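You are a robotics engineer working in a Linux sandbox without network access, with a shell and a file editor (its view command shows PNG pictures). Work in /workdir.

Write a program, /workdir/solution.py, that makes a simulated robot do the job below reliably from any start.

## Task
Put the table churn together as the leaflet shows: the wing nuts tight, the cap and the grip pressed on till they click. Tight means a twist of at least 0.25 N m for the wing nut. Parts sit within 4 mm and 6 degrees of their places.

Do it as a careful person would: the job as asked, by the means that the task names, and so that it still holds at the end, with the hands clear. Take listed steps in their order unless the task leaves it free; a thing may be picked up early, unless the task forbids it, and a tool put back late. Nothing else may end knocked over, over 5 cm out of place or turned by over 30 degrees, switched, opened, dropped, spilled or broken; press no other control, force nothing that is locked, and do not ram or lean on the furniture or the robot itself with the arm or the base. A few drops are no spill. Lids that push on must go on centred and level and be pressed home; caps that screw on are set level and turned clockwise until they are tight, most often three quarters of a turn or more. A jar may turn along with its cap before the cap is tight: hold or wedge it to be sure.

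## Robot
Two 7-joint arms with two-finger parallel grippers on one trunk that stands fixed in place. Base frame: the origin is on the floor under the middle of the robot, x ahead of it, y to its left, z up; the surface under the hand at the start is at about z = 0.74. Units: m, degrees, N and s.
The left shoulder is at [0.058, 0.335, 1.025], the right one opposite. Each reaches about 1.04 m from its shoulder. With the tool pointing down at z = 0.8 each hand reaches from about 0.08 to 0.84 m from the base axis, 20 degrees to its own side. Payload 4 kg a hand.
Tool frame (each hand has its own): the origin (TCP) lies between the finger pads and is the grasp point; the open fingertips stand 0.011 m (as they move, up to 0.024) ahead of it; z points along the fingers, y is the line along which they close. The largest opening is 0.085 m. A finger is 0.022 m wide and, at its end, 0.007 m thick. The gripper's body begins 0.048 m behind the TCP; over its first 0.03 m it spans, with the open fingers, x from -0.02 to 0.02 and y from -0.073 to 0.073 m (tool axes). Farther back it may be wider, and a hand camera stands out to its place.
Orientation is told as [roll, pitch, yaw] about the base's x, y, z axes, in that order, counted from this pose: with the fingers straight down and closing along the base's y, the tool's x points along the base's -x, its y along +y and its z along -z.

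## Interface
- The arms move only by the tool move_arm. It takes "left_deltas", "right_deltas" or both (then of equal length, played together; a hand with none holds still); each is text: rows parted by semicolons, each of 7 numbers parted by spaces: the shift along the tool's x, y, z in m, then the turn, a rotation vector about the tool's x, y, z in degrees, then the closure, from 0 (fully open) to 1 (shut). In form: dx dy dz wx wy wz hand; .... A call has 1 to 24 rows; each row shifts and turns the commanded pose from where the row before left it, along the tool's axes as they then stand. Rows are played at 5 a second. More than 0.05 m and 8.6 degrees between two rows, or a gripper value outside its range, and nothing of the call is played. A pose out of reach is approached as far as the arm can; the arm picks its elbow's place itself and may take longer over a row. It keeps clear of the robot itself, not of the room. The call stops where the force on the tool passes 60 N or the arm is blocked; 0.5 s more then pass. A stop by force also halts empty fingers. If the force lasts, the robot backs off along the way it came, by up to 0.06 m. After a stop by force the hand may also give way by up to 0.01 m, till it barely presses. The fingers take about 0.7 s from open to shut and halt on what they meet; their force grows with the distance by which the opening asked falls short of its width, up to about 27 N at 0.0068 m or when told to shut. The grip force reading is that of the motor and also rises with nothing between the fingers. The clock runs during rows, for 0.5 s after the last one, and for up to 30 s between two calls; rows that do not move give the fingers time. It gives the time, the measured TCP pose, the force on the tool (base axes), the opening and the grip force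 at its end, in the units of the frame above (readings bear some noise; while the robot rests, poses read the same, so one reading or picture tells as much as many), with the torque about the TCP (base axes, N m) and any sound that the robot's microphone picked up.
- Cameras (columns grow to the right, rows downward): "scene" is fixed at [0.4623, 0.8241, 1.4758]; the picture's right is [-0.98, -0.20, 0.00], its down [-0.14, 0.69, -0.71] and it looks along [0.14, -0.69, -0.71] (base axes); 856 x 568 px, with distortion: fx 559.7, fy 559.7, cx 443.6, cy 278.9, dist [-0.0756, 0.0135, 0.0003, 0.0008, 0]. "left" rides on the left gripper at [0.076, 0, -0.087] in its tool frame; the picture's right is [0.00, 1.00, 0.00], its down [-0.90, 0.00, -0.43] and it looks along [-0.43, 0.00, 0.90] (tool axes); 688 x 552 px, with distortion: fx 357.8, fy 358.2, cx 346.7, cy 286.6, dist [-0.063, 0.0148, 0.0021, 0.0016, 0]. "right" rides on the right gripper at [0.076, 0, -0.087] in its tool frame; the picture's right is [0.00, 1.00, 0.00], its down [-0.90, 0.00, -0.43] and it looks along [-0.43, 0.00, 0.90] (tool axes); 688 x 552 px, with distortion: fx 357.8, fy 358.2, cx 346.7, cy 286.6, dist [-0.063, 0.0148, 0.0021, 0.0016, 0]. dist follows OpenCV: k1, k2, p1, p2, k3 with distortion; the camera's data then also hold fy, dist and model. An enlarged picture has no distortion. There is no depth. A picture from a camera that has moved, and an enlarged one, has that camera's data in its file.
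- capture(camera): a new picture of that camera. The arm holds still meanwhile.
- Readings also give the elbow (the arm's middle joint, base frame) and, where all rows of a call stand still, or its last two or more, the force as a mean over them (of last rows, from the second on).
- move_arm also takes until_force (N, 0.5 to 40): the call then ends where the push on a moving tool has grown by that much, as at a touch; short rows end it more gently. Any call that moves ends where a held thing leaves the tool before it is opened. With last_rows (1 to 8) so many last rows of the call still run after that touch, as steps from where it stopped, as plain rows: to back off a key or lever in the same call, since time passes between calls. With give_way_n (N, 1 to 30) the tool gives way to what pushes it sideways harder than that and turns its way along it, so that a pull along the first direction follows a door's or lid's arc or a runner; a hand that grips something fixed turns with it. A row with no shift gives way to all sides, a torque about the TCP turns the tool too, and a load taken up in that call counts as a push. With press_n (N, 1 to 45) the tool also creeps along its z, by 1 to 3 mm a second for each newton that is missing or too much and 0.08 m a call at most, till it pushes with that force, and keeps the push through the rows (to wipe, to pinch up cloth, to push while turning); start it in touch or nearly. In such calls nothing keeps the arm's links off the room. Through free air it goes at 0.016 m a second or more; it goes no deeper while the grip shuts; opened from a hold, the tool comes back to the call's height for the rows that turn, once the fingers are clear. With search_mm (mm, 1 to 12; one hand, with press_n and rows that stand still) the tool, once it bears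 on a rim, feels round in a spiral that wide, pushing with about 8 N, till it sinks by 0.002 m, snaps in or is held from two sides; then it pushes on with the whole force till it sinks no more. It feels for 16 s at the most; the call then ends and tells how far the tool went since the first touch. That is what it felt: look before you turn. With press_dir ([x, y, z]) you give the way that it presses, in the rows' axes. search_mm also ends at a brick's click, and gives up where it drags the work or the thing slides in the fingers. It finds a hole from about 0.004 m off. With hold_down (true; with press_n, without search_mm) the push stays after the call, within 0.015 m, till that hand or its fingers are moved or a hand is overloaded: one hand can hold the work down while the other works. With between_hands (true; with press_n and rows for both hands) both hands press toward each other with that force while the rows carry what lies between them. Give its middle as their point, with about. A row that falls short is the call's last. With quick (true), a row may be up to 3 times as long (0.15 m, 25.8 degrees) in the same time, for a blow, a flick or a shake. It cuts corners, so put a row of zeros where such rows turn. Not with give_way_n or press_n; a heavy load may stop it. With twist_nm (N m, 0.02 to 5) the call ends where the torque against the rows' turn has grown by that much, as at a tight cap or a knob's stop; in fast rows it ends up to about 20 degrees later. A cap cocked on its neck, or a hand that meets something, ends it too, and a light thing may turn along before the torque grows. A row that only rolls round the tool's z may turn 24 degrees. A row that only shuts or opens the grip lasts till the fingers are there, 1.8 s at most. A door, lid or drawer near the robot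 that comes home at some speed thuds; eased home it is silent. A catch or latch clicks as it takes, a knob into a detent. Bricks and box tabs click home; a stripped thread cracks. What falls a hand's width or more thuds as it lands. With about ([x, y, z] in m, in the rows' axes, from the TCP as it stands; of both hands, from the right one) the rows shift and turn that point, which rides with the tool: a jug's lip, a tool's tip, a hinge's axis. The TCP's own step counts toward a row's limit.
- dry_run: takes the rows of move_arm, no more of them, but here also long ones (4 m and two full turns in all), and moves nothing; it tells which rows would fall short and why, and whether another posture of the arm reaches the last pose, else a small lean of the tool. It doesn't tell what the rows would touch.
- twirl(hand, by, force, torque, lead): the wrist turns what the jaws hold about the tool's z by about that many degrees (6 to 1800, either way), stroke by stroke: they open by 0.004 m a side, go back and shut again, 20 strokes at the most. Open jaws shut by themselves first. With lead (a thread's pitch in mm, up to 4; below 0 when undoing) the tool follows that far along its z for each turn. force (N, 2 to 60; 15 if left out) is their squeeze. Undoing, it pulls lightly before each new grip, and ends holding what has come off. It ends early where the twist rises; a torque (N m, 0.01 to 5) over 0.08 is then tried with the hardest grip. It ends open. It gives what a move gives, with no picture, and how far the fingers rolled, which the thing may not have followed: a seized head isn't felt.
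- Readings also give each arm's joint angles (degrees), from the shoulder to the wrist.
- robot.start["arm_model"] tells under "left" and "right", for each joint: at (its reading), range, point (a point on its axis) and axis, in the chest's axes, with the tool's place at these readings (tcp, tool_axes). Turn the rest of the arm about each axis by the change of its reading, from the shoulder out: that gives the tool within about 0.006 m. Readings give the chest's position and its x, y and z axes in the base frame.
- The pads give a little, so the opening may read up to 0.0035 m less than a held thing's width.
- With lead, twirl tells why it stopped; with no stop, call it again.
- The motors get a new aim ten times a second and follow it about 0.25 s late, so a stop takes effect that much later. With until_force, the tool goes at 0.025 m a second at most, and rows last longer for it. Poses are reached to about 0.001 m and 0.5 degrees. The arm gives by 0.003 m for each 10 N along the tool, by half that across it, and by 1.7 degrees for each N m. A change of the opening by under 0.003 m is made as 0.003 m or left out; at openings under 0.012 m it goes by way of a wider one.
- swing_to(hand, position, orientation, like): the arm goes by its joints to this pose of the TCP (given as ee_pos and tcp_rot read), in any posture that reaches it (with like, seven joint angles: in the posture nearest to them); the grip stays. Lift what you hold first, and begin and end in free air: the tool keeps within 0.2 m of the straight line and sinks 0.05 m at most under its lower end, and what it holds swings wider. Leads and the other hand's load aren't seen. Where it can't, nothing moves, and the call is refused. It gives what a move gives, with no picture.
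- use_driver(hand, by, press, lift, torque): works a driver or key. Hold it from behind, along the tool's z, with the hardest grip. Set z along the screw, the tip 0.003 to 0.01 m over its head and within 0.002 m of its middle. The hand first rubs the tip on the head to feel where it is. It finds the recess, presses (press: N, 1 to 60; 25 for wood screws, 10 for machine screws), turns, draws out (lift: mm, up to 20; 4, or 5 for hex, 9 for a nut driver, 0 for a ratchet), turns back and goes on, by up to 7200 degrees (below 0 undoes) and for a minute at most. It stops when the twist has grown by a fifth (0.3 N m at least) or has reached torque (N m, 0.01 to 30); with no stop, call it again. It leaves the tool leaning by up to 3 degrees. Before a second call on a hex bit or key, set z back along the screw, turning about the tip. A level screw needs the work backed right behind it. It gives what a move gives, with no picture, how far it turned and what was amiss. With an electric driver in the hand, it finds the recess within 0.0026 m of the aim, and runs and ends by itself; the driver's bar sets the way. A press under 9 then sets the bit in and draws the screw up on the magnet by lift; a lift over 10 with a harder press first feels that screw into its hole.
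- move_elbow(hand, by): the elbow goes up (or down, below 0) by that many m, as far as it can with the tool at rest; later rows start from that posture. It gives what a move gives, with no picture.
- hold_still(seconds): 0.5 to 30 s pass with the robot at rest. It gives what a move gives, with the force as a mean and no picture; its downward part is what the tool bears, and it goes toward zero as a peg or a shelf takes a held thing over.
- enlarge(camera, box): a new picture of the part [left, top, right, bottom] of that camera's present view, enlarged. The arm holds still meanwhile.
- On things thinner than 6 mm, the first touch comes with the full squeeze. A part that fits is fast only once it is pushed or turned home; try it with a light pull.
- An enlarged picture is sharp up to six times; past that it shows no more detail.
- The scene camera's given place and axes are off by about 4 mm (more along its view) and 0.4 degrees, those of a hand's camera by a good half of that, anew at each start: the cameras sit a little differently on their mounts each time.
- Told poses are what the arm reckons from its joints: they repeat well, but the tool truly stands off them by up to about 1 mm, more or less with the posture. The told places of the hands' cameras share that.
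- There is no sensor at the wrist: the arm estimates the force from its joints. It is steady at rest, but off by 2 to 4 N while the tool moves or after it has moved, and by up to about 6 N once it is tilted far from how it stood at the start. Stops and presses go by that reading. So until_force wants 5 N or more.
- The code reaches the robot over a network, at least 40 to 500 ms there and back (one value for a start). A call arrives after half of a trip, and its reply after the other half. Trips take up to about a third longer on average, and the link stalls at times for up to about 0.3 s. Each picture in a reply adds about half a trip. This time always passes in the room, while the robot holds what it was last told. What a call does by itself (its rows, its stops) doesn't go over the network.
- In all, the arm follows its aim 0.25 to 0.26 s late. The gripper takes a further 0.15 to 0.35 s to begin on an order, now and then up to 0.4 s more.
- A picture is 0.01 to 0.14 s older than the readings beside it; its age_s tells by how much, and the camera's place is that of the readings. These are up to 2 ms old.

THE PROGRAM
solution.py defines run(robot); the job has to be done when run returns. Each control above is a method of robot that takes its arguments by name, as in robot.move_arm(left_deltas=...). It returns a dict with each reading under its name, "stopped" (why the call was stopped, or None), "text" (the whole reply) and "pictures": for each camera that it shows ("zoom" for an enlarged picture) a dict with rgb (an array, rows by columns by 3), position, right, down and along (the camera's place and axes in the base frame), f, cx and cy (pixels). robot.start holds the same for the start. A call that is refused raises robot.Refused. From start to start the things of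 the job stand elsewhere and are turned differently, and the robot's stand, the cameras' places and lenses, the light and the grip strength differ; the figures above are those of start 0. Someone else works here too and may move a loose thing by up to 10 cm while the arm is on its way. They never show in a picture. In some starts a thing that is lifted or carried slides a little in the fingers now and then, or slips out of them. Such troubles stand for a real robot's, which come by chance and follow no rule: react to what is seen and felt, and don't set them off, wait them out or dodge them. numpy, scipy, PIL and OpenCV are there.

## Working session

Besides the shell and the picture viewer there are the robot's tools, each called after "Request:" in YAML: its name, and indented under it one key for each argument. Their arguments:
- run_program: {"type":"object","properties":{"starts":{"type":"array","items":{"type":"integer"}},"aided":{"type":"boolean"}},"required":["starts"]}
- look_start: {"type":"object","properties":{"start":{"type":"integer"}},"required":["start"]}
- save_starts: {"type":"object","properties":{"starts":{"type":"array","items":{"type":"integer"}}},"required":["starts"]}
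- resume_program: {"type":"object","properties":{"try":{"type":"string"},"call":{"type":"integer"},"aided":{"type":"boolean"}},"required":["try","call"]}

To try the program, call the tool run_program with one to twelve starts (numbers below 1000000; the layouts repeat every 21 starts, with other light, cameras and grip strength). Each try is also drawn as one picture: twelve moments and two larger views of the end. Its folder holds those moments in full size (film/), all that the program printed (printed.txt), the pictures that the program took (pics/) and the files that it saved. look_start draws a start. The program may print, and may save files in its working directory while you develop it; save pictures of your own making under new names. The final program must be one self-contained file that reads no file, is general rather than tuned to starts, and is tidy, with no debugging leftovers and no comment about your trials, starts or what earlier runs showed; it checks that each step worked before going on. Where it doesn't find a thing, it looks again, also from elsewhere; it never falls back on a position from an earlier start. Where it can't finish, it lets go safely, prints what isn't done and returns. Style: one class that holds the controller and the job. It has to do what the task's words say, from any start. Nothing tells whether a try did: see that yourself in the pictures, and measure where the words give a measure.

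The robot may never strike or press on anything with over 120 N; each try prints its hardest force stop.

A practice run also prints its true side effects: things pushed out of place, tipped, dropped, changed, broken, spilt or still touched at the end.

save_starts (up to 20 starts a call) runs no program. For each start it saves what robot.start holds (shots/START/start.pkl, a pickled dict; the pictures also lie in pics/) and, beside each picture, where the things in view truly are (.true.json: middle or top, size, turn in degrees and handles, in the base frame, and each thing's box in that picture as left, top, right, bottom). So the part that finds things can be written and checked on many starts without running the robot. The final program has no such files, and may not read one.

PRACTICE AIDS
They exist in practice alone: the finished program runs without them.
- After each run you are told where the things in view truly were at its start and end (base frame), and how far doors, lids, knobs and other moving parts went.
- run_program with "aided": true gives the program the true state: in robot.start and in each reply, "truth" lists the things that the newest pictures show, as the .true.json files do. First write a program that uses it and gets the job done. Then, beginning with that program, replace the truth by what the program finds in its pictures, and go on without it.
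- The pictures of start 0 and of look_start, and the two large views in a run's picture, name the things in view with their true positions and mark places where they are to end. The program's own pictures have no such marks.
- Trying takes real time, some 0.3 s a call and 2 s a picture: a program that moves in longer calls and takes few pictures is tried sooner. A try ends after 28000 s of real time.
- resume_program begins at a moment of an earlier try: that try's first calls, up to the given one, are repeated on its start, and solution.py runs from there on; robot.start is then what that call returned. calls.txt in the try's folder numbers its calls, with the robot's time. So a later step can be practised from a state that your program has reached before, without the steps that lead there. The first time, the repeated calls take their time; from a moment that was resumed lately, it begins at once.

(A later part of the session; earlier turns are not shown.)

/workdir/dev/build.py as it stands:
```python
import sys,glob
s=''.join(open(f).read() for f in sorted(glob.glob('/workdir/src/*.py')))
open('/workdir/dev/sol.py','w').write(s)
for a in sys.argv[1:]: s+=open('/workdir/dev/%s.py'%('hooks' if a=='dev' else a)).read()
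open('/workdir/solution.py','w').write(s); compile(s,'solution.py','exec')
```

```bash
cd /workdir && sed -n 1,480p src/d_job.py
```

```text
# ---------------------------------------------------------------- the controller and the job

class ChurnAssembler:
    """Drives both arms through the job. A step that goes wrong raises RuntimeError and is tried again."""

    def __init__(self, robot):
        self.robot = robot
        self.readings = dict(robot.start)
        self.heard = ""
        self.working = "right"    # the hand that is not parked
        self.closure = {hand: 0.0 for hand in SIDES}
        self.mount_error = {hand: np.zeros(6) for hand in SIDES}
        self.whole_view = {}
        self.tub = None
        self.last = {}            # thing: where its middle was last known to be
        self.loose = {}           # thing: its pose, while that is known
        self.handled = set()      # parts that have been in the fingers, and may lie any way since
        self.missed = []          # tool poses at which a grasp or a landing failed
        self.held = {}            # hand: the grasp with which it holds a part
        self.fitted = {}          # part: its pose in the tub's frame
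        self.done = set()

    # ------------------------------------------------------------ arms

    def take(self, reply):
        self.readings.update(reply)
        self.heard += str(reply.get("heard") or "")
        return reply

    def tool(self, hand):
        roll, pitch, yaw = self.readings[f"{hand}_tcp_rot"]
        return frame(self.readings[f"{hand}_ee_pos"], yaw, pitch, roll) @ DOWN

    def joints(self, hand):
        return np.array(self.readings[f"{hand}_joint angles"])

    def opening(self, hand):
        return self.readings[f"{hand}_opening"]

    def push(self, hand):
        return self.readings[f"{hand}_contact_force"][2]

    def twist(self, hand):
        return self.readings[f"{hand}_moment"][2]

    @staticmethod
    def to_wrist(hand, pose):
        """From the shoulder to the wrist."""
        return pose[:3, 3] - HAND * pose[:3, 2] - SHOULDERS[hand]

    @staticmethod
    def bearing(hand, pose):
        x, y, _ = pose[:3, 3] - SHOULDERS[hand]
        return np.degrees(np.arctan2(y, x))

    def wind(self, hand, pose, about=160):
        """How far the wrist is turned in a pose; it can go from about -10 to 330 degrees."""
        return about + wrap(SIDES[hand] * (heading(pose) - self.bearing(hand, pose)) - about)

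    def pointing(self, hand, place, wind, pitch=0.0):
        """The tool pointing down at a place, or pitched from that, with the wrist turned that far."""
        return frame(place, self.bearing(hand, frame(place)) + SIDES[hand] * wind, pitch) @ DOWN

    def strain(self, hand, pose):
        """How far (m) a pose lies outside of what the arm does with ease."""
        arm, wind = self.to_wrist(hand, pose), self.wind(hand, pose)
        length = np.linalg.norm(arm)
        slope = np.arccos(np.clip((FOREARM ** 2 + length ** 2 - UPPER_ARM ** 2) / (2 * FOREARM * length), -1, 1))
        bend = np.degrees(np.arccos(arm @ pose[:3, 2] / length) - slope)
        return (max(0.0, length - ARM) + max(0.0, 0.3 - np.hypot(*arm[:2]))
                + (max(0.0, -wind, wind - 320) + max(0.0, bend - 110)) * 0.001)

    def within_reach(self, hand, pose):
        """The pose, drawn in level toward the shoulder if the arm is too short for it."""
        arm = self.to_wrist(hand, pose)
        share = min(1.0, np.sqrt(max((ARM + 0.008) ** 2 - arm[2] ** 2, 0.01)) / np.hypot(*arm[:2]))
        return frame(arm * [share - 1, share - 1, 0]) @ pose

    def deltas(self, hand, rows):
        lines = (" ".join(f"{value:.5f}" for value in (*row, self.closure[hand])) for row in rows)
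        return {f"{hand}_deltas": "; ".join(lines)}

    def play(self, hand, rows, **limits):
        """Plays rows of shifts and turns; tells whether they ran to their end."""
        return not any(self.take(self.robot.move_arm(**self.deltas(hand, rows[k:k + 24]), **limits))["stopped"]
                       for k in range(0, len(rows), 24))

    def rows_to(self, hand, goals, step, turn):
        """Rows that go straight from goal to goal, turning the way that the wrist allows."""
        def terms(pose, about):
            roll, pitch, yaw = Rotation.from_matrix((pose @ DOWN)[:3, :3]).as_euler("xyz", degrees=True)
            wound = self.bearing(hand, pose) + SIDES[hand] * self.wind(hand, pose, about)
            return np.r_[pose[:3, 3], wound + wrap(yaw - wound), pitch, roll]

        pose, rows = self.tool(hand), []
        start = terms(pose, np.clip(170 - self.joints(hand)[6], 120, 200) if pose[2, 2] < -0.9 else 160)
        for goal in goals:
            end = terms(goal, 160)
            way = end - start
            count = int(np.ceil(max(np.linalg.norm(way[:3]) / step, np.abs(way[3:]).sum() / turn, 1)))
            for between in np.linspace(start, end, count + 1)[1:]:
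                following = self.within_reach(hand, frame(between[:3], *between[3:]) @ DOWN)
                change, pose = inv(pose) @ following, following
                rows.append(np.r_[change[:3, 3], Rotation.from_matrix(change[:3, :3]).as_rotvec(degrees=True)])
            rows.append(np.zeros(6))
            start = end
        return rows

    def move(self, hand, *goals, step=0.035, **limits):
        return self.play(hand, self.rows_to(hand, goals, step, 8), **limits)

    def go(self, hand, *goals, exact=False):
        """A move through free air; with exact, what is left of the way is made up."""
        for _ in range(3 if exact else 1):
            if not self.move(hand, *goals):
                raise RuntimeError(f"the {hand} arm stopped: {self.readings['stopped']}")
            goals = goals[-1:]
            left = inv(self.tool(hand)) @ goals[0]
            shift, turn = np.linalg.norm(left[:3, 3]), Rotation.from_matrix(left[:3, :3]).magnitude()
            if not exact or shift < 0.0007 and turn < 0.008:
                return
        if shift > 0.004 or turn > 0.04:
            raise RuntimeError(f"the {hand} arm does not reach its aim")

    def safe_height(self, hand, pose):
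        """The TCP's height at which the hand, turned as in the pose, and its load pass over everything."""
        top = max([TABLE + 0.17] + [carry(place, model.points)[:, 2].max() for model, place in self.assembly()])
        bodies = [(gripper(0), pose), (WRIST_AND_CAMERA, pose), *self.load(hand, pose)]
        return top + 0.012 + pose[2, 3] - min(lowest(*body) for body in bodies)

    def above(self, hand, pose):
        return raised(pose, max(0.0, self.safe_height(hand, pose) - pose[2, 3]))

    def route(self, hand, goal):
        """The way up and across to over the goal; a tilted tool is set upright while the wrist turns far."""
        start = self.tool(hand)
        turns_far = abs(self.wind(hand, start) - self.wind(hand, goal)) > 25
        tilted = [pose for pose in (start, goal) if turns_far and pose[2, 2] > -0.9]
        stops = [start, *[frame(pose[:3, 3], heading(pose)) @ DOWN for pose in tilted], goal]
        height = max(self.safe_height(hand, pose) for pose in stops)
        skipped = 1 if start[2, 3] > height - 0.002 else 0
        return [raised(pose, max(0.0, height - pose[2, 3])) for pose in stops[skipped:]]

    def travel(self, hand, goal, exact=False):
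        """Up, across and, feeling its way, down, with the other hand out of the way."""
        if self.working == OTHER[hand]:
            self.park(OTHER[hand])
        self.working = hand
        way, over = self.route(hand, goal), self.above(hand, goal)
        self.go(hand, *way, *([over] if way[-1][2, 3] > over[2, 3] + 0.002 else []))
        if over[2, 3] > goal[2, 3] + 0.002 and not self.move(hand, goal, step=0.005, until_force=15):
            self.missed.append(goal)
            raise RuntimeError(f"the {hand} hand met something on its way down")
        if exact:
            self.go(hand, goal, exact=True)

    def can_travel(self, hand, goal):
        rows = [row for row in self.rows_to(hand, [*self.route(hand, goal), goal], 0.3, 50) if np.abs(row).max() > 1e-4]
        return not rows or "short" not in self.robot.dry_run(**self.deltas(hand, rows[:24]))["text"]

    def feasible(self, hand, options):
        """The cheapest of the options (each with a cost and a tool pose) that the arm can get to, or None."""
        refused = []
        for option in sorted(options, key=lambda option: option.cost):
            if option.cost > HOPELESS or len(refused) > 12:
                break
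            if not any(alike(option.tool, tool, 0.02, 8) for tool in refused):
                if self.can_travel(hand, option.tool):
                    return option
                refused.append(option.tool)
        return None

    def park(self, hand):
        self.travel(hand, self.pointing(hand, (0.47, 0.47 * SIDES[hand], 1.03), 20))
        self.working = None

    def straighten(self, hand):
        """Swings an arm whose shoulder or wrist has turned over back into its usual posture."""
        joints = self.joints(hand)
        if min(joints[[1, 5]]) < 0 or np.abs(joints[[0, 2, 4]]).max() > 100:
            self.move(hand, raised(self.tool(hand), max(0.0, 1.1 - self.tool(hand)[2, 3])))
            self.take(self.robot.swing_to(hand=hand, position=[0.47, 0.47 * SIDES[hand], 1.1],
                                          orientation=[0, 0, 38 * SIDES[hand]], like=POSTURE))

    def lower(self, hand, goal, force=7):
        """Goes gently to the goal or till something is met twice; tells how far short of the goal it ended."""
        way, left = (goal - self.tool(hand))[:3, 3], np.inf
        for _ in range(4):
            arrived = self.move(hand, goal, step=0.005, until_force=force)
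            before, left = left, (goal - self.tool(hand))[:3, 3] @ way / max(np.linalg.norm(way), 1e-6)
            if arrived or before - left < 0.001:
                break
        return left

    def fingers(self, hand, width):
        self.closure[hand] = float(np.clip(1 - width / 0.085, 0, 1))
        self.play(hand, [np.zeros(6)])

    def let_go(self, hand, width):
        """Opens the fingers and draws them back and up."""
        self.held.pop(hand, None)
        self.fingers(hand, width)
        back = self.tool(hand) @ frame((0, 0, -0.03))
        self.go(hand, back, self.above(hand, back))

    def obstacles(self, spared):
        """Points on all that is known to stand about, but for the spared part."""
        things = self.assembly(spared) + [(PARTS[name].model if name in LEAFLET else SHAPES["tray rim"], pose)
                                          for name, pose in self.loose.items() if name != spared]
        return np.vstack([np.zeros((0, 3)), *[carry(pose, model.points[::2]) for model, pose in things]])

    def effort(self, hand, tool, grasp, obstacles):
        """What speaks against opening and closing the fingers of a grasp at this tool pose; under 1 it is fine."""
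        wrist = carry(tool, WRIST_AND_CAMERA.points)
        room = min(clearance(obstacles, tool, grasp.hold.width, grasp.opening), wrist[:, 2].min() - TABLE - 0.008)
        toward_leaflet = max(0.0, (wrist @ [1, 0, -0.6]).max() + 0.6 * TABLE - 0.7)
        failures = sum(alike(tool, other, 0.007, 20) for other in self.missed)
        return (100 * self.strain(hand, tool) + 10 * self.strain(hand, raised(tool, 0.15))
                + self.wind(hand, tool) / 1500 + crowding(room, 0.008) + 5 * toward_leaflet + 2 * failures)

    # ------------------------------------------------------------ looking

    def view_of(self, hand, picture):
        return correct(make_view(picture, self.tool(hand), self.opening(hand)), self.mount_error[hand])

    def look(self, hand):
        self.whole_view[hand] = self.view_of(hand, self.take(self.robot.capture(camera=hand))["pictures"][hand])
        return self.whole_view[hand]

    def look_at(self, hand, model, pose, margin=0.012):
        """A picture enlarged around a part."""
        whole = self.whole_view[hand]
        now = Record(lens=whole.lens, camera=self.tool(hand) @ whole.mount)
        pixels = project(now, carry(pose, model.points))
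        border = margin * pixels_per_metre(now, carry(pose, model.middle))
        low, high = (np.array([edge(pixels.real), edge(pixels.imag)]) for edge in (np.min, np.max))
        size = np.array(whole.image.shape[1::-1])
        half = size * max(((high - low + 2 * border) / size).max(), 1 / 6) / 2
        if half[0] > 0.4 * size[0]:
            return self.look(hand)
        middle = np.clip((low + high) / 2, half, size - half)
        box = [int(value) for value in (*(middle - half), *(middle + half))]
        return self.view_of(hand, self.take(self.robot.enlarge(camera=hand, box=box))["pictures"]["zoom"])

    def assembly(self, without=None):
        """The tub and what is on it, as (shape, pose)."""
        poses = {} if self.tub is None else {"tub": np.eye(4), **self.fitted}
        return [(PARTS[name].model, self.tub @ pose) for name, pose in poses.items() if name != without]

    def load(self, hand, tool):
        """What the hand holds, as (shape, pose) with the tool at that pose."""
        grasp = self.held.get(hand)
        return [] if grasp is None else [(PARTS[grasp.name].model, tool @ grasp.in_hand)]

    def spot(self, view, name, centre, radius):
        """(support, pose) of the likeliest places of a loose thing within radius of centre, the best first."""
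        spec, fits = PARTS[name], []
        places = np.r_[centre[:2], TABLE + (0.003 if name in LEAFLET else 0)] + grid(spec.step, radius, radius, 0)
        if name != "tub":
            places = places[np.linalg.norm((places - SHOULDERS[spec.hand])[:, :2], axis=1) < 0.82]
            places = places[np.linalg.norm(places[:, :2] - self.tub[:2, 3], axis=1) > 0.085]
            places = places[~hidden(places, view.camera[:3, 3], self.assembly()[:1])]
        for twin in (pose for other, pose in self.loose.items() if other != name and PARTS[other] is spec):
            places = places[np.linalg.norm(places[:, :2] - twin[:2, 3], axis=1) > 0.018]
        for lies in rests(name):
            if len(places) and not (fits and fits[0][0] > CLEAR):
                fits = sorted(fits + search(view, spec, lies, places), key=first, reverse=True)
        return fits

    def confirm(self, hand, name, pose):
        """(support, pose) of a loose part from a close look where it should be."""
        spec = PARTS[name]
        span = (6, 6, 0, 0, 0, 8 if spec.period or lean(pose) > 45 else 0)
        return settle([self.look_at(hand, spec.model, pose)], spec.model, pose, frame(carry(pose, spec.model.middle)),
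                      span, LEVEL, self.assembly(name))

    def study(self, hand, name, guess):
        """(support, pose) of a part that may lie any way, from close looks from three sides."""
        model, others, views = PARTS[name].model, self.assembly(name), []
        x, y, _ = carry(guess, model.middle)
        over = (max(x, 0.45), y, max(0.97, self.safe_height(hand, DOWN)))
        for wind in (10, 100, 200):
            self.travel(hand, self.within_reach(hand, self.pointing(hand, over, wind) @ frame((0.05, 0, 0))))
            views.append(self.look_at(hand, model, guess, 0.03))
        views = [view for view in views if in_sight(view, model, guess, others) > 0.7] or views
        return make_out(views, name, (x, y, TABLE + 0.003), others)

    def vantages(self, hand, last):
        """Poses from which to look: over the last known place, then over the table, the hand's own side first."""
        height = max(1.03 if hand == "left" else 0, self.safe_height(hand, DOWN))
        places = [(x, y * SIDES[hand], wind) for x, y, wind in (
            (0.58, 0.28, 15), (0.47, 0.38, 15), (0.7, 0.36, 15), (0.64, 0.14, 30), (0.48, 0.12, 30), (0.56, 0.54, 10),
            (0.56, 0.3, 190), (0.54, -0.05, 40), (0.55, 0.3, 110), (0.58, 0.0, 200), (0.55, 0.25, 290))]
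        if last is not None:
            places = [(last[0] - 0.03, last[1], 20), (last[0] - 0.03, last[1], 110), *places]
        return [self.within_reach(hand, self.pointing(hand, (max(x, 0.45), y, height), wind)) for x, y, wind in places]

    def find(self, hand, name):
        """Looks for a loose part from more and more places, and studies what is not plainly it."""
        model, last, dismissed = PARTS[name].model, self.last.get(name), []
        self.loose.pop(name, None)
        self.straighten(hand)
        self.fingers(hand, 0.085)
        for vantage in self.vantages(hand, last):
            self.travel(hand, vantage)
            view = self.look(hand)
            fits = [] if last is None else self.spot(view, name, last, 0.02)
            if not fits or fits[0][0] < CLEAR:
                fits = sorted(fits + self.spot(view, name, vantage[:3, 3], 0.26), key=first, reverse=True)
            for hint, guess in fits[:6]:
                middle = carry(guess, model.middle)
                known = [other for other, place in dismissed if np.linalg.norm(middle - place) < 0.2 * model.size]
                if hint < HINTED or any(hint < other + 0.1 for other in known):
                    continue
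                plain = hint > CLEAR and lean(guess) < 0.5 and name not in self.handled
                share, found = self.confirm(hand, name, guess) if plain else (0.0, None)
                if share < CLEAR:
                    share, found = self.study(hand, name, guess)
                if share > FOUND:
                    self.note(name, found)
                    self.note_neighbours(view, name)
                    return
                dismissed.append((hint, middle))
        raise RuntimeError(f"the {name} is nowhere to be seen")

    def note(self, name, pose):
        self.loose[name], self.last[name] = pose, carry(pose, PARTS[name].model.middle)

    def note_neighbours(self, view, name):
        """Notes where the tray and the other loose parts around this one lie."""
        for other, spec in PARTS.items():
            if spec.hand != PARTS[name].hand or other in ("tub", name, *self.fitted):
                continue
            fits, least = [], FOUND
            if other in self.loose:
                fits = self.spot(view, other, self.last[other], 0.01)
                least = HINTED if in_sight(view, spec.model, self.loose[other], self.assembly()) == 1 else CLEAR
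            if not fits or fits[0][0] < FOUND:
                fits = [fit for fit in self.spot(view, other, self.last[name], 0.22) if fit[0] > least]
            if fits:
                self.note(other, fits[0][1])

    def find_tub(self, hand):
        """Measures the tub from where the hand is; if it has been moved, looks for it."""
        if self.tub is not None and self.see_tub(hand, self.look(hand), self.tub):
            return
        centre = (0.56, 0.02) if self.tub is None else self.tub[:2, 3]
        for shift, wind in (((0, 0), 35), ((0.08, 0.06), 35), ((-0.08, -0.06), 35), ((0, 0), 130), ((0, 0), 220)):
            place = (*(np.add(centre, shift) * 0.8 + [0.11, 0]), max(1.07, self.safe_height(hand, self.tool(hand))))
            self.travel(hand, self.within_reach(hand, self.pointing(hand, place, wind)))
            view = self.look(hand)
            if any(self.see_tub(hand, view, found) for _, found in self.spot(view, "tub", centre, 0.22)[:2]):
                return
        raise RuntimeError("the tub is nowhere to be seen")

    def see_tub(self, hand, view, pose):
        """Takes the tub's pose from a view, if that shows it near this pose."""
        if self.tub is not None and abs(wrap(heading(pose) - heading(self.tub))) > 90:
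            pose = pose @ frame(yaw=180)
        model, merged = (SHAPES["bridged tub"], "bridge") if "bridge" in self.done else (SHAPES["tub"], None)
        others = [(PARTS[name].model, pose @ place) for name, place in self.fitted.items() if name != merged]
        share, pose = settle([view], model, pose, pose, (7, 7, 0, 0, 0, 7), (9, 9, 1, 0.01, 0.01, 3),
                             others + self.load(hand, self.tool(hand)))
        if share > FOUND:
            self.tub = pose
        return share > FOUND

    def pinches(self, hand, hold, skew=0.0):
        """Whether the shut fingers stand as wide as they should on a hold that is skewed by so many degrees."""
        return max(0.0012, hold.width - 0.005) < self.opening(hand) < max(0.01, hold.width) + 0.002 + abs(skew) / 4000

    def check_held(self, hand):
        if not self.pinches(hand, self.held[hand].hold, self.held[hand].skew):
            raise RuntimeError(f"the {self.held[hand].name} slipped out of the fingers")

    def see_held(self, hand):
        """Measures how the held part sits in the fingers, in which it can slide and swing."""
        self.check_held(hand)
        grasp, tool = self.held[hand], self.tool(hand)
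        spec, expected = PARTS[grasp.name], tool @ grasp.in_hand
        view, pivot = self.look_at(hand, spec.model, expected, 0.02), tool @ frame((0, 0, 0.015))
        leeway = {"can": (5, 1.5, 5, 2, 4, 2), "dasher": (5, 0.5, 5, 0.5, 4, 9)}.get(grasp.name, (5, 0.5, 5, 0.5, 4, 2))
        turn = 45 if grasp.name == "dasher" else 10 if spec.period else 0
        share, pose = 0.0, expected
        for span in ((4, 0, 4, 0, 4, 0), (1, 0, 12, 0, 0, 0), (1, 0, 1, 0, 12, 0), (6, 0, 12, 0, 3, turn),
                     (10, 0, 14, 0, 24, 0)):
            if share < CLEAR:
                wider = settle([view], spec.model, expected, pivot, span, leeway)
                share, pose = wider if wider[0] > share + 0.04 else (share, pose)
        if share < HINTED:
            raise RuntimeError(f"the {grasp.name} does not sit in the fingers as it should")
        grasp.in_hand = inv(tool) @ pose

    # ------------------------------------------------------------ getting ready

    def tub_strain(self, tub):
        """How far (m) the hardest poses of the job lie beyond easy reach with the tub at this pose."""
        work = [("left", 0, 1.06), ("right", 0, 1.01), *[("right", x, 0.965) for x in STUD_AT.values()]]
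        return max(self.strain(hand, self.pointing(hand, (*carry(tub, (x, 0, 0))[:2], z), 90)) for hand, x, z in work)

    def free_table(self, view, points):
        """Which points on the table are bare wood or covered by the tub."""
        small = level(view, 2)
        pixels = project(small, points)
        bare = cv2.blur(small.colours[COLOURS.index("wood")], (3, 3))[lookup(small, pixels)] > 0.5
        churn = [(Record(solids=[Record(**{**vars(piece), "bore": 0.0}) for piece in model.solids]), pose)
                 for model, pose in self.assembly()]
        return bare & inside(small, pixels) | hidden(points + [0, 0, 0.001], view.camera[:3, 3], churn)

    def choose_tub_place(self, view):
        """The nearest place on bare table at which both arms can work on the tub."""
        ring, options = circle(0.088, 0.0, sides=24), []
        for shift in grid(0.01, 0.24, 0.12, 0):
            way = np.r_[self.tub[:2, 3], TABLE] + np.linspace(0, 1, 6)[1:, None] * shift
            if shift[0] > 0.06 or self.free_table(view, (way[:, None] + ring).reshape(-1, 3)).mean() < 0.99:
                continue
            hemmed = 1 - self.free_table(view, way[-1] + np.vstack([ring * 1.25, ring * 1.5])).mean()
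            for turn in (0, -25, 25, -50, 50):
                pose = frame(shift) @ self.tub @ frame(yaw=turn)
                options.append((40 * self.tub_strain(pose) + hemmed + np.linalg.norm(shift) + abs(turn) * 0.002, pose))
        return min(options, key=first)[1] if options else self.tub

    def bring_tub_near(self, slack=0.004):
        """Slides the tub to where both arms reach over it."""
        if self.tub is None:
            self.find_tub("left")
        for _ in range(3):
            if self.tub_strain(self.tub) < slack:
                return
            hand = "left" if self.tub[1, 3] > 0 else "right"
            self.fingers(hand, 0.085)
            self.travel(hand, self.pointing(hand, (0.5, self.tub[1, 3], 1.08), 25, -8))
            self.find_tub(hand)
            goal = self.choose_tub_place(self.whole_view[hand])
            if self.tub_strain(goal) > self.tub_strain(self.tub) - 0.002:
                return
            self.slide_tub(hand, goal)

    def slide_tub(self, hand, goal):
        """Pinches the tub's wall and slides it along the table."""
        opening = 0.026 if "can" in self.fitted else 0.04
        grasps = [frame(yaw=around) @ frame((TUB_WALL, 0, 0.113), flip, pitch) @ DOWN for pitch in (0, -15)
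                  for around in (*range(45, 136, 15), *range(225, 316, 15)) for flip in (90, -90)]
        pull = (goal - self.tub)[:3, 3]

        def cost(grasp):
            ends = [raised(self.tub @ grasp, 0.12), goal @ grasp]
            lead = (self.tub[:3, :3] @ grasp[:3, 3]) @ pull / (np.linalg.norm(pull) + 1e-6)
            turn = abs(self.wind(hand, ends[0]) - self.wind(hand, ends[1]))
            squeeze = max(0.0, -clearance(self.obstacles("tub"), self.tub @ grasp, opening))
            strain = sum(self.strain(hand, pose) for pose in ends)
            return 20 * strain + (turn > 120) - lead + 30 * squeeze + abs(grasp[2, 0])

        grasp = min(grasps, key=cost)
        self.fingers(hand, opening)
        self.travel(hand, self.above(hand, self.tub @ grasp))
        self.find_tub(hand)
        self.travel(hand, self.above(hand, self.tub @ grasp))
        if self.lower(hand, self.tub @ grasp) < 0.006:
            self.fingers(hand, 0)
            if 0.005 < self.opening(hand) < 0.016:
                self.move(hand, goal @ grasp, step=0.008)
                moved = self.tool(hand) @ inv(grasp)
                self.tub = frame((*moved[:2, 3], TABLE), heading(moved))
        self.let_go(hand, opening)
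        self.fingers(hand, 0.085)
        self.travel(hand, self.pointing(hand, (*self.tub[:2, 3], 1.04), 35))
        self.find_tub(hand)

    def calibrate_camera(self, hand):
        """Finds how the hand's camera sits on its mount by looking into the tub at four turns of the wrist."""
        self.bring_tub_near(0.012)
        self.mount_error[hand] = np.zeros(6)
        self.fingers(hand, 0.085)
        self.travel(hand, self.pointing(hand, (*self.tub[:2, 3], 1.02), 20))
        self.find_tub(hand)
        views, poses, place = [], [], (*self.tub[:2, 3], 0.97)
        for wind in (20, 110, 200, 290):
```

```bash
cd /workdir && sed -n 481,960p src/d_job.py
```

```text
            self.go(hand, self.pointing(hand, place, wind))
            views.append(self.look(hand))
            if not self.see_tub(hand, views[-1], self.tub):
                raise RuntimeError("the tub did not stay in view")
            poses.append(self.tub)
        error, pose = calibrate(views, SHAPES["tub"], poses)
        for view in views:
            share, found = settle([correct(view, error)], SHAPES["tub"], pose, pose, (4, 4, 0, 0, 0, 0), LEVEL)
            if share < FOUND or apart(found, pose) > 0.002:
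                raise RuntimeError(f"the {hand} camera's views of the tub do not agree")
        self.mount_error[hand], self.tub = error, pose

    # ------------------------------------------------------------ picking up

    def seize(self, hand, grasp):
        """Closes the fingers on a loose part, after a last look at it."""
        name = grasp.name
        back = frame((0, 0, lowest(PARTS[name].model, grasp.in_hand) - fingertip(grasp.hold.width) - 0.02))
        before = self.loose.pop(name)
        self.fingers(hand, 0.085 if name == "can" else grasp.opening + 0.015)
        self.missed.append(grasp.tool)
        self.travel(hand, grasp.tool @ back)
        share, pose = self.confirm(hand, name, before)
        if share < (HINTED + FOUND) / 2:
            raise RuntimeError(f"the {name} is no longer where it was")
        self.handled.add(name)
        tool = pose @ inv(before) @ grasp.tool
        self.closure[hand] = 1 - grasp.opening / 0.085
        self.go(hand, tool @ back, exact=True)
        short = self.lower(hand, tool)
        if short > 0.005:
            raise RuntimeError(f"the fingers met something over the {name}")
        self.fingers(hand, 0)
        if not self.pinches(hand, grasp.hold, grasp.skew):
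            raise RuntimeError(f"the fingers missed the {name}")
        self.missed.pop()
        grasp.in_hand = frame((0, 0, max(0.0, short - 0.001))) @ grasp.in_hand

    def lift(self, hand, grasp):
        """Takes hold of a loose part; one that lies on the churn is first eased off it."""
        pose, on_churn = self.loose[grasp.name], self.on_churn(grasp.name)
        self.seize(hand, grasp)
        if on_churn and not self.move(hand, self.tool(hand) @ frame((0, 0, -0.02)), step=0.005, until_force=9):
            self.fitted[grasp.name] = inv(self.tub) @ pose
            raise RuntimeError(f"the {grasp.name} does not come off the churn")
        self.held[hand] = grasp

    def on_churn(self, name):
        pose = self.loose.get(name)
        return pose is not None and apart(pose, self.tub) < (0.11 if pose[2, 3] > TABLE + 0.1 else 0.04)

    def grasp_to_fit(self, hand, name):
        """The best grasp with which an upright part can go straight onto its place, or None."""
        pose, obstacles, options = self.loose[name], self.obstacles(name), []
        seats = self.seats(name)
        for slants in [(0,)] + ([] if name in (*STUD_AT, *PUSH_FITS) else [(-15, 15), (-30, 30)]):
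            if lean(pose) < 45 and least_cost(options) >= 1:
                found = list(grasps(name, pose, PARTS[name].holds[:1], slants, ROOMY + NARROW))
                at_seat = [min(self.seat_cost(hand, name, seat, grasp.in_hand) for seat in seats) for grasp in found]
                for grasp, cost in zip(found, at_seat):
                    grasp.cost += self.effort(hand, grasp.tool, grasp, obstacles) + 2 * abs(grasp.in_hand[0, 2])
                    grasp.cost += cost - min(at_seat)
                options += found
        return self.feasible(hand, options)

    def grasps_to_shift(self, hand, name, pose):
        """The grasps with which a part at this pose can be stood up or moved to a free place."""
        obstacles, options, slants = self.obstacles(name), [], range(0, 360, 10 if lean(pose) > 45 else 20)
        for variants in (ROOMY, SQUEEZED):
            if least_cost(options) >= 2:
                for grasp in grasps(name, pose, PARTS[name].holds, slants, variants):
                    grasp.cost += self.effort(hand, grasp.tool, grasp, obstacles)
                    grasp.cost += landing(grasp)[0] + 1 + grasp.tool[2, 2]
                    options.append(grasp)
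        return options

    def turn_can(self, hand):
        """Turns the toppled can on the spot, with the fingers astride it, till its mouth can be reached."""
        pose, axis = self.loose["can"], self.last["can"]
        turn = min((side * by for by in range(30, 181, 30) for side in (1, -1)),
                   key=lambda by: least_cost(self.grasps_to_shift(hand, "can", spin(axis, by) @ pose)) + abs(by) / 400)
        options = list(grasps("can", pose, [ASTRIDE_CAN], (60, 75, 90, 105, 120, 240, 255, 270, 285, 300), ROOMY))
        for grasp in options:
            grasp.cost += self.effort(hand, grasp.tool, grasp, self.obstacles("can")) + (1 + grasp.tool[2, 2]) * 5
            overwound = not -10 < self.wind(hand, grasp.tool) + SIDES[hand] * turn < 330
            grasp.cost += 30 * self.strain(hand, spin(axis, turn) @ grasp.tool) + 3 * overwound
        grasp = self.feasible(hand, options)
        if grasp is None:
            raise RuntimeError("the can cannot be reached as it lies")
        self.seize(hand, grasp)
        self.move(hand, spin(axis, turn) @ self.tool(hand), step=0.008)
        self.let_go(hand, grasp.opening)

    def pick_up(self, hand, name):
        """Takes a part so that it can go straight onto its place.

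        One that is toppled, hemmed in or far off is first stood on a free place."""
        for shifts_left in range(4, -1, -1):
            if not self.on_churn(name):
                self.find(hand, name)
            direct, shift = self.grasp_to_fit(hand, name), None
            if shifts_left and (direct is None or direct.cost > 1.5):
                shift = self.feasible(hand, self.grasps_to_shift(hand, name, self.loose[name]))
            if direct is not None and (shift is None or shift.cost > direct.cost - 0.5):
                return self.lift(hand, direct)
            if shift is not None:
                self.lift(hand, shift)
                self.set_down(hand)
            elif shifts_left and name == "can":
                self.turn_can(hand)
            else:
                break
        self.loose.pop(name, None)
        raise RuntimeError(f"the {name} cannot be taken as it lies")

    def stands(self, hand):
        """The tool poses, with their costs, at which the held part can be set down on its tray."""
        grasp = self.held[hand]
        model, obstacles, tilted = PARTS[grasp.name].model, self.obstacles(grasp.name), landing(grasp)[1]
        around = cKDTree(obstacles[:, :2])
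        places = [place for name, place in self.last.items() if name in LEAFLET and PARTS[name].hand == hand]
        if f"{hand} tray" in self.loose:
            places = carry(self.loose[f"{hand} tray"], grid(0.03, 0.06, 0.09, 0))
        for (x, y, _), wind in product(places, range(10, 320, 20)):
            tool = frame((x, y, TRAY_FLOOR), self.bearing(hand, frame((x, y, 0))) + SIDES[hand] * wind) @ tilted
            pose, arm = tool @ grasp.in_hand, (np.array([x, y, 0]) - SHOULDERS[hand]) * [1, 1, 0]
            outward = arm / np.linalg.norm(arm)
            room = around.query(carry(pose, model.points[::4])[:, :2])[0].min() - 0.004
            awkward = abs(outward @ tool[:3, 2] - 0.5 * np.hypot(*tool[:2, 2]))
            awkward += outward @ pose[:3, 2] / 2 if lean(pose) > 60 else 0
            far = 30 * self.strain(hand, self.pointing(hand, (x, y, TABLE + 0.2), 90))
            blocked = sum(apart(tool, other) < 0.04 for other in self.missed)
            cost = self.effort(hand, tool, grasp, obstacles) + crowding(room, 0.03) / 2 + awkward / 2 + far + blocked
            yield Record(tool=tool, cost=min(cost, HOPELESS - 1 + cost / 100))

    def set_down(self, hand):
        """Lowers what the hand holds onto a free place till it is felt, and lets go."""
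        grasp = self.held[hand]
        self.go(hand, self.above(hand, self.tool(hand)))
        for _ in range(3):
            stand = self.feasible(hand, self.stands(hand))
            if stand is None:
                raise RuntimeError(f"there is no place to set the {grasp.name} down")
            self.travel(hand, raised(stand.tool, 0.03))
            if self.lower(hand, raised(stand.tool, -0.012), 6) < 0.026:
                break
            self.missed.append(stand.tool)
        self.last[grasp.name] = carry(self.tool(hand) @ grasp.in_hand, PARTS[grasp.name].model.middle)
        self.fitted.pop(grasp.name, None)
        self.let_go(hand, grasp.opening)

    # ------------------------------------------------------------ fitting

    def seats(self, name):
        """The poses that a part may take on the churn."""
        spec = PARTS[name]
        place, yaw = carry(self.tub, (STUD_AT.get(name, 0), 0, spec.seat)), heading(self.tub)
        under = {"dasher": "can", "lid": "can", "crank": "dasher", "cap": "dasher", "grip": "crank"}.get(name)
        if under in self.fitted:
            below = self.tub @ self.fitted[under]
            top = {"can": (0, 0, 0.1), "dasher": (0, 0, 0.15), "crank": (CRANK_THROW, 0, 0.035)}[under]
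            place[:2] = carry(below, top)[:2]
            if name == "crank":
                yaw += wrap(heading(below) - yaw, 90)
        step = {"dasher": 90, "bridge": 180, "crank": 180}.get(name, 15)
        return [frame(place, yaw + turn) for turn in range(0, 360, step)]

    def seat_cost(self, hand, name, seat, in_hand):
        """What speaks against fitting a part, held that way, at this one of its seats."""
        pose = seat @ inv(in_hand)
        cost = 100 * self.strain(hand, raised(pose, PARTS[name].entry + 0.01))
        cost += abs(self.wind(hand, pose) - 60) / (200 if name in STUD_AT else 2000)
        if name == "can":
            cost += abs((inv(self.tub) @ pose)[0, 1]) / 2
        if name == "crank":
            cost += np.linalg.norm(self.to_wrist(hand, seat @ frame((CRANK_THROW, 0, 0)) @ DOWN)) - 0.5
        return cost

    def see_peg(self, hand, name):
        """Measures the stud, shaft or pin that a part goes onto."""
        if name in STUD_AT:
            model, pose, owner = SHAPES["stud"], self.tub @ frame((STUD_AT[name], 0, 0)), "tub"
        else:
            owner = "crank" if name == "grip" else "dasher"
            model, pose = SHAPES["crank" if name == "grip" else "shaft end"], self.tub @ self.fitted[owner]
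        others = self.assembly(owner) + self.load(hand, self.tool(hand))
        pivot = frame(carry(pose, model.middle))
        span = (4, 4, 0, 0, 0, {"crank": 45, "grip": 8}.get(name, 0))
        view = self.look_at(hand, model, pose)
        share, found = settle([view], model, pose, pivot, span, (5, 5, 0.3, 0.1, 0.1, 9), others)
        if share < HINTED:
            raise RuntimeError(f"the place of the {name} cannot be made out")
        if owner == "tub":
            self.tub = frame(carry(found, model.middle) - pivot[:3, 3]) @ self.tub
        else:
            self.fitted[owner] = inv(self.tub) @ found

    def line_up(self, hand, name):
        """Brings the held part over its measured place; gives that place."""
        def hover(seat):
            return self.above(hand, seat @ inv(self.held[hand].in_hand))

        def stretch(pose):
            length = np.linalg.norm(self.to_wrist(hand, pose))
            return length + abs(self.wind(hand, pose) - 160) / 3000 + self.strain(hand, pose)

        self.fitted.pop(name, None)
        out_of_view = [frame((0, 0, -0.02), side * 60) if name == "bridge" else frame((-0.025, side * 0.035, 0))
                       for side in (1, -1)]
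        for _ in range(3):
            seat = min(self.seats(name), key=lambda other: self.seat_cost(hand, name, other, self.held[hand].in_hand))
            self.travel(hand, min((hover(seat) @ aside for aside in out_of_view), key=stretch))
            before = self.tub
            self.see_held(hand)
            self.find_tub(hand)
            if self.tub_strain(self.tub) > self.tub_strain(before) + 0.012:
                raise RuntimeError("the tub has been moved out of reach")
            if apart(before, self.tub) < 0.015:
                break
        if name in (*STUD_AT, "crank", *PUSH_FITS):
            self.see_peg(hand, name)
        seat = min(self.seats(name), key=lambda other: abs(wrap(heading(other) - heading(seat))))
        self.travel(hand, hover(seat))
        self.see_held(hand)
        return seat

    def insert(self, hand, name):
        """Lowers the held part onto its place till it rests there."""
        spec = PARTS[name]
        for _ in range(3):
            seat = self.line_up(hand, name)
            self.fitted[name] = inv(self.tub) @ seat
            goal = seat @ inv(self.held[hand].in_hand)
            self.go(hand, raised(goal, spec.entry), exact=True)
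            short = self.lower(hand, raised(goal, -0.006)) - 0.006
            self.check_held(hand)
            if short > spec.proud:
                short = self.wiggle(hand, raised(goal, -0.006), 3 if name == "crank" else 0.4) - 0.006
                self.check_held(hand)
            if -0.0045 < short < spec.proud:
                del self.held[hand]
                return
        raise RuntimeError(f"the {name} does not go onto its place")

    def wiggle(self, hand, goal, twist):
        """Eases a part that rests on an edge to all sides, and twists it by some degrees, till it sinks."""
        height = self.tool(hand)[2, 3] - goal[2, 3]
        for x, y, turn in ((1, 0, 1), (-1, 0, -1), (0, 1, 2), (0, -1, -2)):
            aim = frame((x * 0.0013, y * 0.0013, 0)) @ spin(goal[:3, 3], turn * twist) @ goal
            self.move(hand, raised(aim, height + 0.002))
            if self.lower(hand, aim) < height - 0.003:
                return self.lower(hand, goal)
        return height

    def see_fitted(self, hand, name):
        """(support, pose) of a part that has been set onto the churn, from a look from above."""
        spec, model = PARTS[name], PARTS[name].model
        self.fingers(hand, 0.085)
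        place = (*(self.tub @ self.fitted[name])[:2, 3], self.safe_height(hand, DOWN) + 0.02)
        self.travel(hand, self.pointing(hand, place, np.clip(self.wind(hand, self.tool(hand)), 10, 310)))
        self.find_tub(hand)
        pose, others = self.tub @ self.fitted[name], self.assembly(name)
        view, pivot = self.look_at(hand, model, pose, 0.02), frame(carry(pose, model.middle))
        turn = 90 if name in STUD_AT else 10 if spec.period else 0
        near = settle([view], model, pose, pivot, (4, 4, 1000 * spec.proud, 0, 0, turn), ANY_WAY, others)
        if near[0] > CLEAR:
            return near
        span = (15, 15, 15, 10, 10, turn)
        wide = settle([view], model, raised(pose, 0.012), raised(pivot, 0.012), span, ANY_WAY, others)
        return wide if wide[0] > near[0] + 0.05 else near

    def inspect(self, hand, name):
        """Looks whether a part sits on its place; if not, it counts as loose again."""
        share, found = self.see_fitted(hand, name)
        seat = self.seats(name)[0]
        on_seat = apart(found, seat) < 0.004 and -0.003 < (found - seat)[2, 3] < PARTS[name].proud
        askew = lean(found) > 5 or name == "bridge" and abs(wrap(heading(found) - heading(seat), 180)) > 3
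        if share > HINTED and on_seat and not askew:
            self.fitted[name] = inv(self.tub) @ found
            return True
        del self.fitted[name]
        if share > FOUND:
            self.note(name, found)
        return False

    def press_home(self, hand, limit):
        """Pushes straight down till the push reaches the limit (N) or the fingers slide, then eases off.

        It ends early, and tells so, once it has pushed on firmly after a click."""
        floor, home = self.tool(hand)[2, 3] - 0.006, False
        for _ in range(24):
            clicked = "snap" in self.heard or "click" in self.heard
            self.play(hand, [(0, 0, 0.001, 0, 0, 0)] * 2)
            home = clicked and self.push(hand) > 12
            if home or self.push(hand) > limit or self.tool(hand)[2, 3] < floor:
                break
        self.play(hand, [(0, 0, -GIVE * max(0.0, self.push(hand) - 3), 0, 0, 0)])
        return home

    def press_with_fingertips(self, hand, name):
        """Presses on a part's top with the shut fingers, harder than the grip can push; tells whether it went home."""
        top = carry(self.tub @ self.fitted[name], (0, 0, PARTS[name].model.points[:, 2].max() + fingertip(0.01)))
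        pose = self.pointing(hand, top, self.wind(hand, self.tool(hand)))
        self.fingers(hand, 0)
        self.travel(hand, raised(pose, 0.015), exact=True)
        home = self.lower(hand, raised(pose, -0.005)) > 0.001 and self.press_home(hand, 50)
        self.let_go(hand, 0)
        return home

    def screw_down(self, hand, name):
        """Turns the nut in the fingers half a turn at a time till it is tight."""
        spec, start, idle = PARTS[name], self.tool(hand), []
        seated = self.tub[2, 3] + spec.seat + hold_height(name)
        for stroke in range(1, 19):
            if self.stroke(hand, np.median(idle) if len(idle) > 3 else 0.1):
                self.fitted[name] = frame((STUD_AT[name], 0, spec.seat), heading(self.tool(hand)) - heading(self.tub))
                self.let_go(hand, 0.05)
                return self.check_nut(hand, name)
            idle.append(self.twist(hand))
            self.fingers(hand, 0.05)
            self.play(hand, [(0, 0, 0, 0, 0, -22.5)] * 8)
            height = max(seated, start[2, 3] - stroke * THREAD_PITCH / 2)
            axis = frame((*start[:2, 3], height), heading(self.tool(hand))) @ DOWN
            if np.linalg.norm((axis - self.tool(hand))[:3, 3]) > 0.0012:
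                self.move(hand, axis)
            self.fingers(hand, 0)
            if not self.pinches(hand, spec.holds[0]):
                break
        raise RuntimeError(f"the {name} did not get tight")

    def check_nut(self, hand, name):
        """Looks whether a nut that feels tight has come down onto the bridge."""
        share, found = self.see_fitted(hand, name)
        if share > CLEAR and (found - self.seats(name)[0])[2, 3] > 0.004:
            raise RuntimeError(f"the {name} is not down on the bridge")

    def stroke(self, hand, idle):
        """Turns the nut to the end of the wrist's stroke; tells whether it got tight on the way.

        idle is the twist that the arm reads while the nut runs free."""
        per_degree = np.array([0, 0, THREAD_PITCH / 360, 0, 0, 1])
        for _ in range(5):
            left = 240 - self.wind(hand, self.tool(hand))
            count = int(np.ceil(left / 15))
            if left < 2 or self.play(hand, [per_degree * left / count] * count, twist_nm=0.35):
                break
            if self.tighten(hand, idle):
                return True
        return self.twist(hand) - idle > 0.2 and self.tighten(hand, idle)

    def tighten(self, hand, idle):
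        """Turns on in small steps; tells whether the nut took well over the twist that counts as tight."""
        twists = []
        while len(twists) < 16 and (len(twists) < 7 or max(twists[-2:]) > 0.15):
            self.play(hand, [(0, 0, 0, 0, 0, 1.5)] * 2)
            twists.append(self.twist(hand) - idle)
            if twists[-1] > 2.5 * TIGHT or sum(twist > 1.6 * TIGHT for twist in twists) >= 3:
                return True
        return np.median(twists[-7:]) > 1.1 * TIGHT

    def fit(self, name):
        """One step of the leaflet, taken up from wherever the part is now."""
        spec, hand = PARTS[name], PARTS[name].hand
        self.bring_tub_near(0.012)
        in_place = name in self.fitted and self.inspect(hand, name)
        if not in_place:
            self.pick_up(hand, name)
            self.heard = ""
            self.insert(hand, name)
        if name in STUD_AT:
            if in_place:
                self.loose[name] = self.tub @ self.fitted[name]
                self.seize(hand, min(grasps(name, self.loose[name], spec.holds[:1], (0,), ROOMY),
                                     key=lambda grasp: abs(self.wind(hand, grasp.tool) - 100)))
            self.screw_down(hand, name)
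        elif name in PUSH_FITS:
            home = not in_place and self.press_home(hand, 22)
            self.let_go(hand, spec.holds[0].opening)
            if not (home or self.press_with_fingertips(hand, name)):
                raise RuntimeError(f"the {name} did not click")
        elif not in_place:
            self.let_go(hand, spec.holds[0].opening - 0.008)
            if not self.inspect(hand, name):
                raise RuntimeError(f"the {name} does not sit on its place")
        self.done.add(name)

    def square_crank(self):
        """Turns the crank by its grip till it stands across the bridge, as the leaflet shows it."""
        hand = "right"
        self.bring_tub_near(0.012)
        for _ in range(3):
            self.fingers(hand, 0.085)
            over = carry(self.tub @ self.fitted["crank"], (CRANK_THROW / 2, 0, 0))
            self.travel(hand, self.pointing(hand, (*over[:2], self.safe_height(hand, DOWN) + 0.02), 130))
            self.find_tub(hand)
            crank = self.see_crank(hand)
            if abs(wrap(heading(crank) - heading(self.tub) - 90, 180)) < 3:
                return
            self.turn_crank(hand, crank)
        raise RuntimeError("the crank does not stand across the bridge")

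    def turn_crank(self, hand, crank):
        """Takes the crank by its grip and turns it the easier way round, with its play made up for."""
        usual, hub = PARTS["grip"].holds[0], crank[:3, 3]
        height = PARTS["grip"].seat - PARTS["crank"].seat + hold_height("grip")
        start = self.pointing(hand, carry(frame(hub, heading(crank)), (CRANK_THROW, 0, height)), 130)
        turn = min((wrap(heading(self.tub) + side - heading(crank)) for side in (90, -90)),
                   key=lambda by: np.linalg.norm(self.to_wrist(hand, spin(hub, by) @ start)) + abs(by) / 500)
        self.fingers(hand, usual.opening)
        self.travel(hand, raised(start, 0.04), exact=True)
        self.lower(hand, start)
        self.fingers(hand, 0)
        if self.pinches(hand, usual):
            play = np.copysign(CRANK_PLAY, turn)
            turns = [-(turn + play) / 18] * 18 + [0, 0, play / 2, play / 2]
            about = [float(value) for value in carry(inv(self.tool(hand)), hub) * [1, 1, 0]]
            self.play(hand, [(0, 0, 0, 0, 0, by) for by in turns], about=about)
            self.swing_crank(spin(hub, turn))
        self.let_go(hand, usual.opening)

    def swing_crank(self, change):
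        for name in ("crank", "grip"):
            self.fitted[name] = inv(self.tub) @ change @ self.tub @ self.fitted[name]

    def see_crank(self, hand):
        """Measures how the crank stands on the finished churn."""
        model, pose = SHAPES["crank"], self.tub @ self.fitted["crank"]
        view, pivot, others = self.look_at(hand, model, pose, 0.03), frame(pose[:3, 3]), self.assembly("crank")
        for turn in (12, 180):
            share, found = settle([view], model, pose, pivot, (3, 3, 0, 0, 0, turn), (3, 3, 1, 1, 1, 9), others)
            if share > FOUND:
                self.swing_crank(found @ inv(pose))
                return found
        raise RuntimeError("the crank cannot be made out")

    # ------------------------------------------------------------ the job

    def attempt(self, step, *arguments):
        """Does a step, and after a mishap frees the hand and does it again."""
        for _ in range(9):
            try:
                step(*arguments)
                return True
            except (RuntimeError, self.robot.Refused) as trouble:
                print(f"Trouble: {trouble}")
                self.free_hand()
        return False

    def free_hand(self):
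        """Sets down whatever the working hand still carries and draws it up, open."""
        hand = self.working
        for _ in range(2 if hand else 0):
            try:
                if hand in self.held:
                    self.fingers(hand, 0)
                    self.last[self.held[hand].name] = self.tool(hand)[:3, 3]
                if hand in self.held and self.opening(hand) > 0.0012:
                    self.set_down(hand)
                else:
                    self.let_go(hand, 0 if self.opening(hand) < 0.0012 else min(0.085, self.opening(hand) + 0.015))
                return
            except (RuntimeError, self.robot.Refused) as trouble:
                print(f"Trouble: {trouble}")

    def run(self):
        """Goes through the steps till one cannot be done, takes the hands clear and tells how far it got."""
        steps = [*[(f"readying the {hand} arm", self.straighten, hand) for hand in SIDES],
                 ("bringing the tub within reach", self.bring_tub_near),
                 *[(f"setting up the {hand} camera", self.calibrate_camera, hand) for hand in ("right", "left")],
                 *[(f"the {name}", self.fit, name) for name in LEAFLET],
                 ("turning the crank across the bridge", self.square_crank)]
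        while steps and self.attempt(*steps[0][1:]):
            steps.pop(0)
        if self.working:
            self.attempt(self.park, self.working)
        print("Not done: " + ", ".join(step[0] for step in steps) if steps else "The churn is put together.")


def run(robot):
    ChurnAssembler(robot).run()
```

```bash
cd /workdir && cp -r src dev/src_v7 && python3 dev/build.py && wc -l solution.py && grep -nE "open\(|pickle|truth|imwrite|np\.save|np\.load|import " solution.py; grep -n "print(" solution.py; grep -c "^class " solution.py; awk 'length>120' solution.py | wc -l; python3 -m pyflakes solution.py 2>&1 | head; md5sum solution.py
```

```text
1675 solution.py
6:from functools import lru_cache
7:from itertools import product
8:from operator import itemgetter
9:from types import SimpleNamespace as Record
11:import cv2
12:import numpy as np
13:from scipy.spatial import ConvexHull, cKDTree
14:from scipy.spatial.transform import Rotation
1640:                print(f"Trouble: {trouble}")
1658:                print(f"Trouble: {trouble}")
1671:        print("Not done: " + ", ".join(step[0] for step in steps) if steps else "The churn is put together.")
1
0
python3.13: No module named pyflakes
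0450f537f9ddf48b7c9a7cb6cc6d8d89  solution.py
```

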